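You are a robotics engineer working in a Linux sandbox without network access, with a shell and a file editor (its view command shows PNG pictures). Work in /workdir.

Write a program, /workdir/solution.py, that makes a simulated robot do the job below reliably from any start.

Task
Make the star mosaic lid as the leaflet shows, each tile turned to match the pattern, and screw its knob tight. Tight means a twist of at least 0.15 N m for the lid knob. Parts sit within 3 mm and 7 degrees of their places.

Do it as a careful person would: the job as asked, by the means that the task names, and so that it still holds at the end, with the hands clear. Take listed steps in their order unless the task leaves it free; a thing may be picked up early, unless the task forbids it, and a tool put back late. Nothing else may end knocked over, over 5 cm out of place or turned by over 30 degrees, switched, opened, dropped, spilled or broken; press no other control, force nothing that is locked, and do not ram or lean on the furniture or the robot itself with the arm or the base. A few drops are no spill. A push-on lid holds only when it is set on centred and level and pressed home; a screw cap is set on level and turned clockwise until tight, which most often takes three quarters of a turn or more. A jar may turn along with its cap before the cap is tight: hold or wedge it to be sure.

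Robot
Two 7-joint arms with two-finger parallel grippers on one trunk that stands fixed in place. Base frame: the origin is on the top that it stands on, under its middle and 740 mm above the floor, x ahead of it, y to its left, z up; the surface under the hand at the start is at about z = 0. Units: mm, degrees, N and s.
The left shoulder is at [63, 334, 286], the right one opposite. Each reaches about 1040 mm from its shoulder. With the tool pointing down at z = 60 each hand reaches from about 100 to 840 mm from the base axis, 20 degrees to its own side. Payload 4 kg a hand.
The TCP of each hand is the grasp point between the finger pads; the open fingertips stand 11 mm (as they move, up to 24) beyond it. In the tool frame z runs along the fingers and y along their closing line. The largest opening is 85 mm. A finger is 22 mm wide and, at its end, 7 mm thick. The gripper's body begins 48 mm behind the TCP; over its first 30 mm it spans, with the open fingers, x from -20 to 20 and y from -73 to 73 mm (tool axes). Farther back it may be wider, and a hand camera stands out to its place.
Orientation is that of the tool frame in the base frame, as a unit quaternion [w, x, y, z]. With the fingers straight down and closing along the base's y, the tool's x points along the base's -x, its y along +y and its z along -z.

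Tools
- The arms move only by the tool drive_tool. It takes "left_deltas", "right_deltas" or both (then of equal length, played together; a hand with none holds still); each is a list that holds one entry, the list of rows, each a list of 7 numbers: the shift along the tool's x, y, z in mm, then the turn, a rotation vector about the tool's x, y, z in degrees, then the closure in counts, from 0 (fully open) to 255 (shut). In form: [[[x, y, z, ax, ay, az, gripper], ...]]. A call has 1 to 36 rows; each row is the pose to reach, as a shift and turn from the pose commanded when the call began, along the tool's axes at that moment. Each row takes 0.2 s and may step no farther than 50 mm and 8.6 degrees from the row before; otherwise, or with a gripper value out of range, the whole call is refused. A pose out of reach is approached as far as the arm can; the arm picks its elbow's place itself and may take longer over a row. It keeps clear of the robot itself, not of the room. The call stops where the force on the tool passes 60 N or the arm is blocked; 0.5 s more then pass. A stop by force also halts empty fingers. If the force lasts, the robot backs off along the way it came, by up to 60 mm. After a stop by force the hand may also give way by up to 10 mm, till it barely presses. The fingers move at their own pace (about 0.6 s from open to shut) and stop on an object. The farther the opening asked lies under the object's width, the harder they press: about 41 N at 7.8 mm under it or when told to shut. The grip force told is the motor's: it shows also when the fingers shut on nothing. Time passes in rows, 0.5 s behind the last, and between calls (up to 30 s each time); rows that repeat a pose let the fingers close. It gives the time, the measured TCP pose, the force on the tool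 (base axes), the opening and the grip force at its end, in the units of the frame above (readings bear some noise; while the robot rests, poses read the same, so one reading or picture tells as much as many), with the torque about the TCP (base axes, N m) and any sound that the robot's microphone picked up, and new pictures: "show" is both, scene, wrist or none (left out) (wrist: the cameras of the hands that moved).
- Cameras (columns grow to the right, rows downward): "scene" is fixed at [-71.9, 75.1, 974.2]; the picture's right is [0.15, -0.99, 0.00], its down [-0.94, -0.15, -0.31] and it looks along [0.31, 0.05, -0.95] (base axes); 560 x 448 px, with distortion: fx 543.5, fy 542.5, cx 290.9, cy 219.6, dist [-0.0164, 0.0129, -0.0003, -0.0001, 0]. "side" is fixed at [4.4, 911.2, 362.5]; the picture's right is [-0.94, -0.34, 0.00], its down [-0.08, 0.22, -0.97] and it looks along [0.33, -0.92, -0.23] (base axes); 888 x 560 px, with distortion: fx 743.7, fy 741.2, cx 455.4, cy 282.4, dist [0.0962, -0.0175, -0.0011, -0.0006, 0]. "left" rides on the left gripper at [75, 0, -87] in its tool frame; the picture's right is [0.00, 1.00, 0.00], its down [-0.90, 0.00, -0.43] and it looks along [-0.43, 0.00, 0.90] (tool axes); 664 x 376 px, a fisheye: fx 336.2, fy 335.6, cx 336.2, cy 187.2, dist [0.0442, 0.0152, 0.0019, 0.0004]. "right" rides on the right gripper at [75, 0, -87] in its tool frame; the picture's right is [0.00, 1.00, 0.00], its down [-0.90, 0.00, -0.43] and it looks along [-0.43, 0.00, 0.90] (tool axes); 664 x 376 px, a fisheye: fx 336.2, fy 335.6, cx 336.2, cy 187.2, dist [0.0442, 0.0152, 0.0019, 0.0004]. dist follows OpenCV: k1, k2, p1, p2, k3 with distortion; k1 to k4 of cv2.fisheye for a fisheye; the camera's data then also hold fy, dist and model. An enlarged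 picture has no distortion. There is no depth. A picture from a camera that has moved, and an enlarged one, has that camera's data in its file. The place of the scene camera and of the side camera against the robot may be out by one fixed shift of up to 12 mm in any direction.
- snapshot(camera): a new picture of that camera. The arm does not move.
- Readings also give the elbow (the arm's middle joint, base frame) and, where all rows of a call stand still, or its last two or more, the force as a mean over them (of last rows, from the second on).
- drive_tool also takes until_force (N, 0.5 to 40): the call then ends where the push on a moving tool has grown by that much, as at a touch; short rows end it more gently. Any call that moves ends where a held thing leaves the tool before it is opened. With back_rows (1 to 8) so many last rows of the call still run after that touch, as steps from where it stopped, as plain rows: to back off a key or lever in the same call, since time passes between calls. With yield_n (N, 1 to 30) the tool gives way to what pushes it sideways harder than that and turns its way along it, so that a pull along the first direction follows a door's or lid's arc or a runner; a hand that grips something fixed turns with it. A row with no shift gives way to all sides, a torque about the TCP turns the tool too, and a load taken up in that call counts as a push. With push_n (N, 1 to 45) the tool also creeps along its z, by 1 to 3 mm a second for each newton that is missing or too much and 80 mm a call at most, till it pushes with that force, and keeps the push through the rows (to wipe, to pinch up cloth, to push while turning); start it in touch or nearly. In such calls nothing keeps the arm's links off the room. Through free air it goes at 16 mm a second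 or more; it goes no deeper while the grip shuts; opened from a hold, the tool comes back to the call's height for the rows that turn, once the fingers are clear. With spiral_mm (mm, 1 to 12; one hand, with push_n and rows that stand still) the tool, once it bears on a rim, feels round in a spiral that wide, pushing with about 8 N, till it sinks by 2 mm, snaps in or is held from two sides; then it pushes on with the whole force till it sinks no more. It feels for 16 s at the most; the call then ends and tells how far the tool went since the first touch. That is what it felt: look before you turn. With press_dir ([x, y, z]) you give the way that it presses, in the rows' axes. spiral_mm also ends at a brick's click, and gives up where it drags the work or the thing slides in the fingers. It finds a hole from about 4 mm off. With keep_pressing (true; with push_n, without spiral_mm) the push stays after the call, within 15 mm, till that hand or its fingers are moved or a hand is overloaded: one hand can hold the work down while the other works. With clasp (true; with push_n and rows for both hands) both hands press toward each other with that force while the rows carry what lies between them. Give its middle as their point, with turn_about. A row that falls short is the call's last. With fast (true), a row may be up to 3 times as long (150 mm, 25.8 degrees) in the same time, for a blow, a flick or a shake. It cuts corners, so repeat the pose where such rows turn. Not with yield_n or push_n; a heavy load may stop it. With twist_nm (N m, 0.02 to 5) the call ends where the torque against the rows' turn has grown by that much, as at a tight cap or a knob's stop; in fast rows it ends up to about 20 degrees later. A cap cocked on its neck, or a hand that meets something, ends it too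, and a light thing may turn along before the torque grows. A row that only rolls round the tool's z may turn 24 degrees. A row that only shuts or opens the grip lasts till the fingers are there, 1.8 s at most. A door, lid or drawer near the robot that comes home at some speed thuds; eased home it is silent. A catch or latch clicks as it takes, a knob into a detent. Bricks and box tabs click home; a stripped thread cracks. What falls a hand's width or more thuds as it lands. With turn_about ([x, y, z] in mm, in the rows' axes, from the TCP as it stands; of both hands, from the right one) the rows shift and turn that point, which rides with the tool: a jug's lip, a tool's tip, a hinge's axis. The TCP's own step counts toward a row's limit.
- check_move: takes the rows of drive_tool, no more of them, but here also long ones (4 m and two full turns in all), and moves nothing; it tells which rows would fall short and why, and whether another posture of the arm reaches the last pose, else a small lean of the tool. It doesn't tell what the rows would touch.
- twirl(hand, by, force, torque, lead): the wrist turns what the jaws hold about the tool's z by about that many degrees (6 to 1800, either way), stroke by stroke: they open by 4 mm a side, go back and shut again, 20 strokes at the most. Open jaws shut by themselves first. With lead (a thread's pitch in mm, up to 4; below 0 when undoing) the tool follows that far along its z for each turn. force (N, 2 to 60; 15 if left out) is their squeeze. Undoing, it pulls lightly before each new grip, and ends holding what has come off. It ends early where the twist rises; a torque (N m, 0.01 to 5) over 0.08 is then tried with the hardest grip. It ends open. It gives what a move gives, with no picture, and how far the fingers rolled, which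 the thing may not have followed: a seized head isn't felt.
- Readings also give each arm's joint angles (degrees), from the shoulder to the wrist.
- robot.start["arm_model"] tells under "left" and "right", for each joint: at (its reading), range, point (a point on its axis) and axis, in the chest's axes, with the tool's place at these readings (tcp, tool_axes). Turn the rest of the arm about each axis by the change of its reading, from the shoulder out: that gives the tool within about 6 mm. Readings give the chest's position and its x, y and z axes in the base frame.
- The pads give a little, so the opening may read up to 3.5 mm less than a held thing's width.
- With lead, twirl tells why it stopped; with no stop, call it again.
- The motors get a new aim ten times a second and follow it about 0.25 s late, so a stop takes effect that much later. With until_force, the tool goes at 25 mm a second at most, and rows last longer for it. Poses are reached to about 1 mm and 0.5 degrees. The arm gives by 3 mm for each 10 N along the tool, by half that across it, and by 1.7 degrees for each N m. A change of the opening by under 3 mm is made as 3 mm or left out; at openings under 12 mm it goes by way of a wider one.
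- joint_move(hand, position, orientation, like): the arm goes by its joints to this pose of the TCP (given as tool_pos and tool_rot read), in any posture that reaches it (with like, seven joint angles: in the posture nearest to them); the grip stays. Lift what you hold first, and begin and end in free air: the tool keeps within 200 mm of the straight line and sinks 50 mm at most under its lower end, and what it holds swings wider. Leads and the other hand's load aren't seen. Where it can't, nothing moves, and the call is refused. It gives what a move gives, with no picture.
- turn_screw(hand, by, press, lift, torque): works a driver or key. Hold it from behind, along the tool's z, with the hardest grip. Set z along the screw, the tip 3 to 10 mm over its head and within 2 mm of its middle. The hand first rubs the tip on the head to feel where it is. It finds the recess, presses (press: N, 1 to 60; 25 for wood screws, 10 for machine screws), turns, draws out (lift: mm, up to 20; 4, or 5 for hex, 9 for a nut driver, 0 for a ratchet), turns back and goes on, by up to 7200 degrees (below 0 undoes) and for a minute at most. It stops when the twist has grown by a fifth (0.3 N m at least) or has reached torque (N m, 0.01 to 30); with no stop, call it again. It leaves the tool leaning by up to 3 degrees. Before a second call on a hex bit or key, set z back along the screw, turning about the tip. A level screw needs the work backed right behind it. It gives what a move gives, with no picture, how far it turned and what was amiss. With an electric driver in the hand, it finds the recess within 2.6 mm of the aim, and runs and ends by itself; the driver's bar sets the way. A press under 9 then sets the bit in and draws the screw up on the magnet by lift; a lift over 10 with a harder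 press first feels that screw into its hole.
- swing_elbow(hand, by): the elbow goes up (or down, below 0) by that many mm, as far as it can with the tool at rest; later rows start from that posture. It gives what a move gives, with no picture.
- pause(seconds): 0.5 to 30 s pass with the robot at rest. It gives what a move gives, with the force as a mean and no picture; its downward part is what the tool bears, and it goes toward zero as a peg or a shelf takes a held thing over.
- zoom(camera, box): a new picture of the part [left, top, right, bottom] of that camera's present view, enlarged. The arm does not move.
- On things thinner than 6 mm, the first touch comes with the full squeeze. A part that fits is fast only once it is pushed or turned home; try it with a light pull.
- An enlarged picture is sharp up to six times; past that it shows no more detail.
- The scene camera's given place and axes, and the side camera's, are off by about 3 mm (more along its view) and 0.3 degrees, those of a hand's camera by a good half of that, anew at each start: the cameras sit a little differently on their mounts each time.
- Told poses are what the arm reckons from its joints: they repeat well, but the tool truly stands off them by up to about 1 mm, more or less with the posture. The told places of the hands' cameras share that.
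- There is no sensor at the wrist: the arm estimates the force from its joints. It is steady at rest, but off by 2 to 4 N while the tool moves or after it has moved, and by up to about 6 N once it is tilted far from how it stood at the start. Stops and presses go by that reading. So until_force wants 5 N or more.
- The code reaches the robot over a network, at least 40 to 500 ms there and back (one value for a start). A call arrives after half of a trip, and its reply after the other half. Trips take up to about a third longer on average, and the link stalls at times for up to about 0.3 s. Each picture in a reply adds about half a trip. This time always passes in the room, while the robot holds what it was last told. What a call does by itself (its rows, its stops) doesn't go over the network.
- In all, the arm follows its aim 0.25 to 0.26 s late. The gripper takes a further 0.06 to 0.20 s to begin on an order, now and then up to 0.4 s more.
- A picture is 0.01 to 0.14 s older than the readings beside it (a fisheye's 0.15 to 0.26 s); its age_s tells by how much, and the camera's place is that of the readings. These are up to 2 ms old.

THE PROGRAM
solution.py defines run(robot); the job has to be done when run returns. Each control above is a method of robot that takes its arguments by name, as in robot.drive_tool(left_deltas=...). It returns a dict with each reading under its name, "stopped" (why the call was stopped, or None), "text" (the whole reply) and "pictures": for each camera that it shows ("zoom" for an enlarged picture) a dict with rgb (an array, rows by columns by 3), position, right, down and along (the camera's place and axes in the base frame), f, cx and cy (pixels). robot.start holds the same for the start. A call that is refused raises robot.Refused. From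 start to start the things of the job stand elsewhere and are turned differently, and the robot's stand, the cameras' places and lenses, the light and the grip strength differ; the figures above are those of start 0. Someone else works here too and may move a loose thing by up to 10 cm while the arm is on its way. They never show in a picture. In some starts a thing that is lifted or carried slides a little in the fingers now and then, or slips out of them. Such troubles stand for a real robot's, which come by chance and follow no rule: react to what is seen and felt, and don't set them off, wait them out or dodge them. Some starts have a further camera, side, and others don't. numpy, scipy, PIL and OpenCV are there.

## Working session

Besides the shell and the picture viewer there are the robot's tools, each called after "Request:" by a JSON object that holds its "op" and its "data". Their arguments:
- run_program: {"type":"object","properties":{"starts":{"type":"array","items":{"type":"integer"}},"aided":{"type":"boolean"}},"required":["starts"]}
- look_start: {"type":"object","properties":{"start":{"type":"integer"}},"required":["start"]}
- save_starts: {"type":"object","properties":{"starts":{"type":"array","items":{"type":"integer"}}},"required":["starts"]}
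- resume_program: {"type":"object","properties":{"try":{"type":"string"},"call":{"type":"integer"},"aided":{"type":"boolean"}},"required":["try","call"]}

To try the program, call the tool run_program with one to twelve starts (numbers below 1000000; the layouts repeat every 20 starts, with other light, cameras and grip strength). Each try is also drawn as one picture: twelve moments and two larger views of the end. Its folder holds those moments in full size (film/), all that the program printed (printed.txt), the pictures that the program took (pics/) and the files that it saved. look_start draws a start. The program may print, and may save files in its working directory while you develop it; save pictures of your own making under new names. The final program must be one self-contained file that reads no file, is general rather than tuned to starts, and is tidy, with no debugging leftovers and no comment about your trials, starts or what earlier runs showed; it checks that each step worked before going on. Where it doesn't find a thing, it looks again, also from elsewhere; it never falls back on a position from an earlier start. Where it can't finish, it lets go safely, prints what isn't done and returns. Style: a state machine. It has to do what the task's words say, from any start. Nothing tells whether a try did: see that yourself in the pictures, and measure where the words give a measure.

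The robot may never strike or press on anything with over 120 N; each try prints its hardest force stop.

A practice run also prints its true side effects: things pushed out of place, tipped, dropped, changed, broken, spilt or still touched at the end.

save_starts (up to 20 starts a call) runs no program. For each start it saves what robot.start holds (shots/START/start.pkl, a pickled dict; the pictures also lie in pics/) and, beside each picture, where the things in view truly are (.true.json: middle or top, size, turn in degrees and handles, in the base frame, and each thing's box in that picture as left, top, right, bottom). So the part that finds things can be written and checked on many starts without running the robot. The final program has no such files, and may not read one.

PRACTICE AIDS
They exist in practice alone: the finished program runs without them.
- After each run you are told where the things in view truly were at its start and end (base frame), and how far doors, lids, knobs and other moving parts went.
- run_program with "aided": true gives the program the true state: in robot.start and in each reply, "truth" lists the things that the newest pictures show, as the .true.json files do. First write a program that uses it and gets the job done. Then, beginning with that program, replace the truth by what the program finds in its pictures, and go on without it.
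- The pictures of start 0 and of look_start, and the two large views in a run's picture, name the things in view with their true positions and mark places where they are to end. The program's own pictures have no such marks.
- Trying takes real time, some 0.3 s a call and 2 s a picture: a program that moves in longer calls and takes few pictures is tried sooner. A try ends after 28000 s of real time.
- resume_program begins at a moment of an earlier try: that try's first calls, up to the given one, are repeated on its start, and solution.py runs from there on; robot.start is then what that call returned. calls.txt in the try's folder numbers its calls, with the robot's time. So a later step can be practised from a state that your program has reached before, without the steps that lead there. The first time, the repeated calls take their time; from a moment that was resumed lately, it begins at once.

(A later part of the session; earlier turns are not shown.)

View /workdir/pics/m.png

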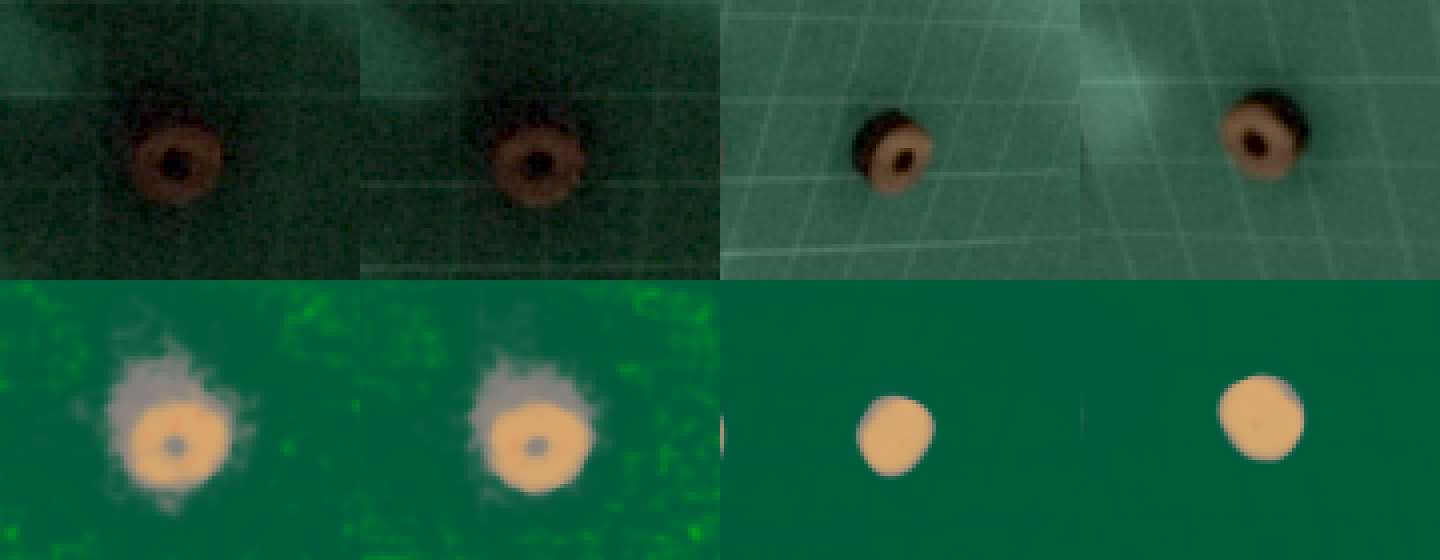

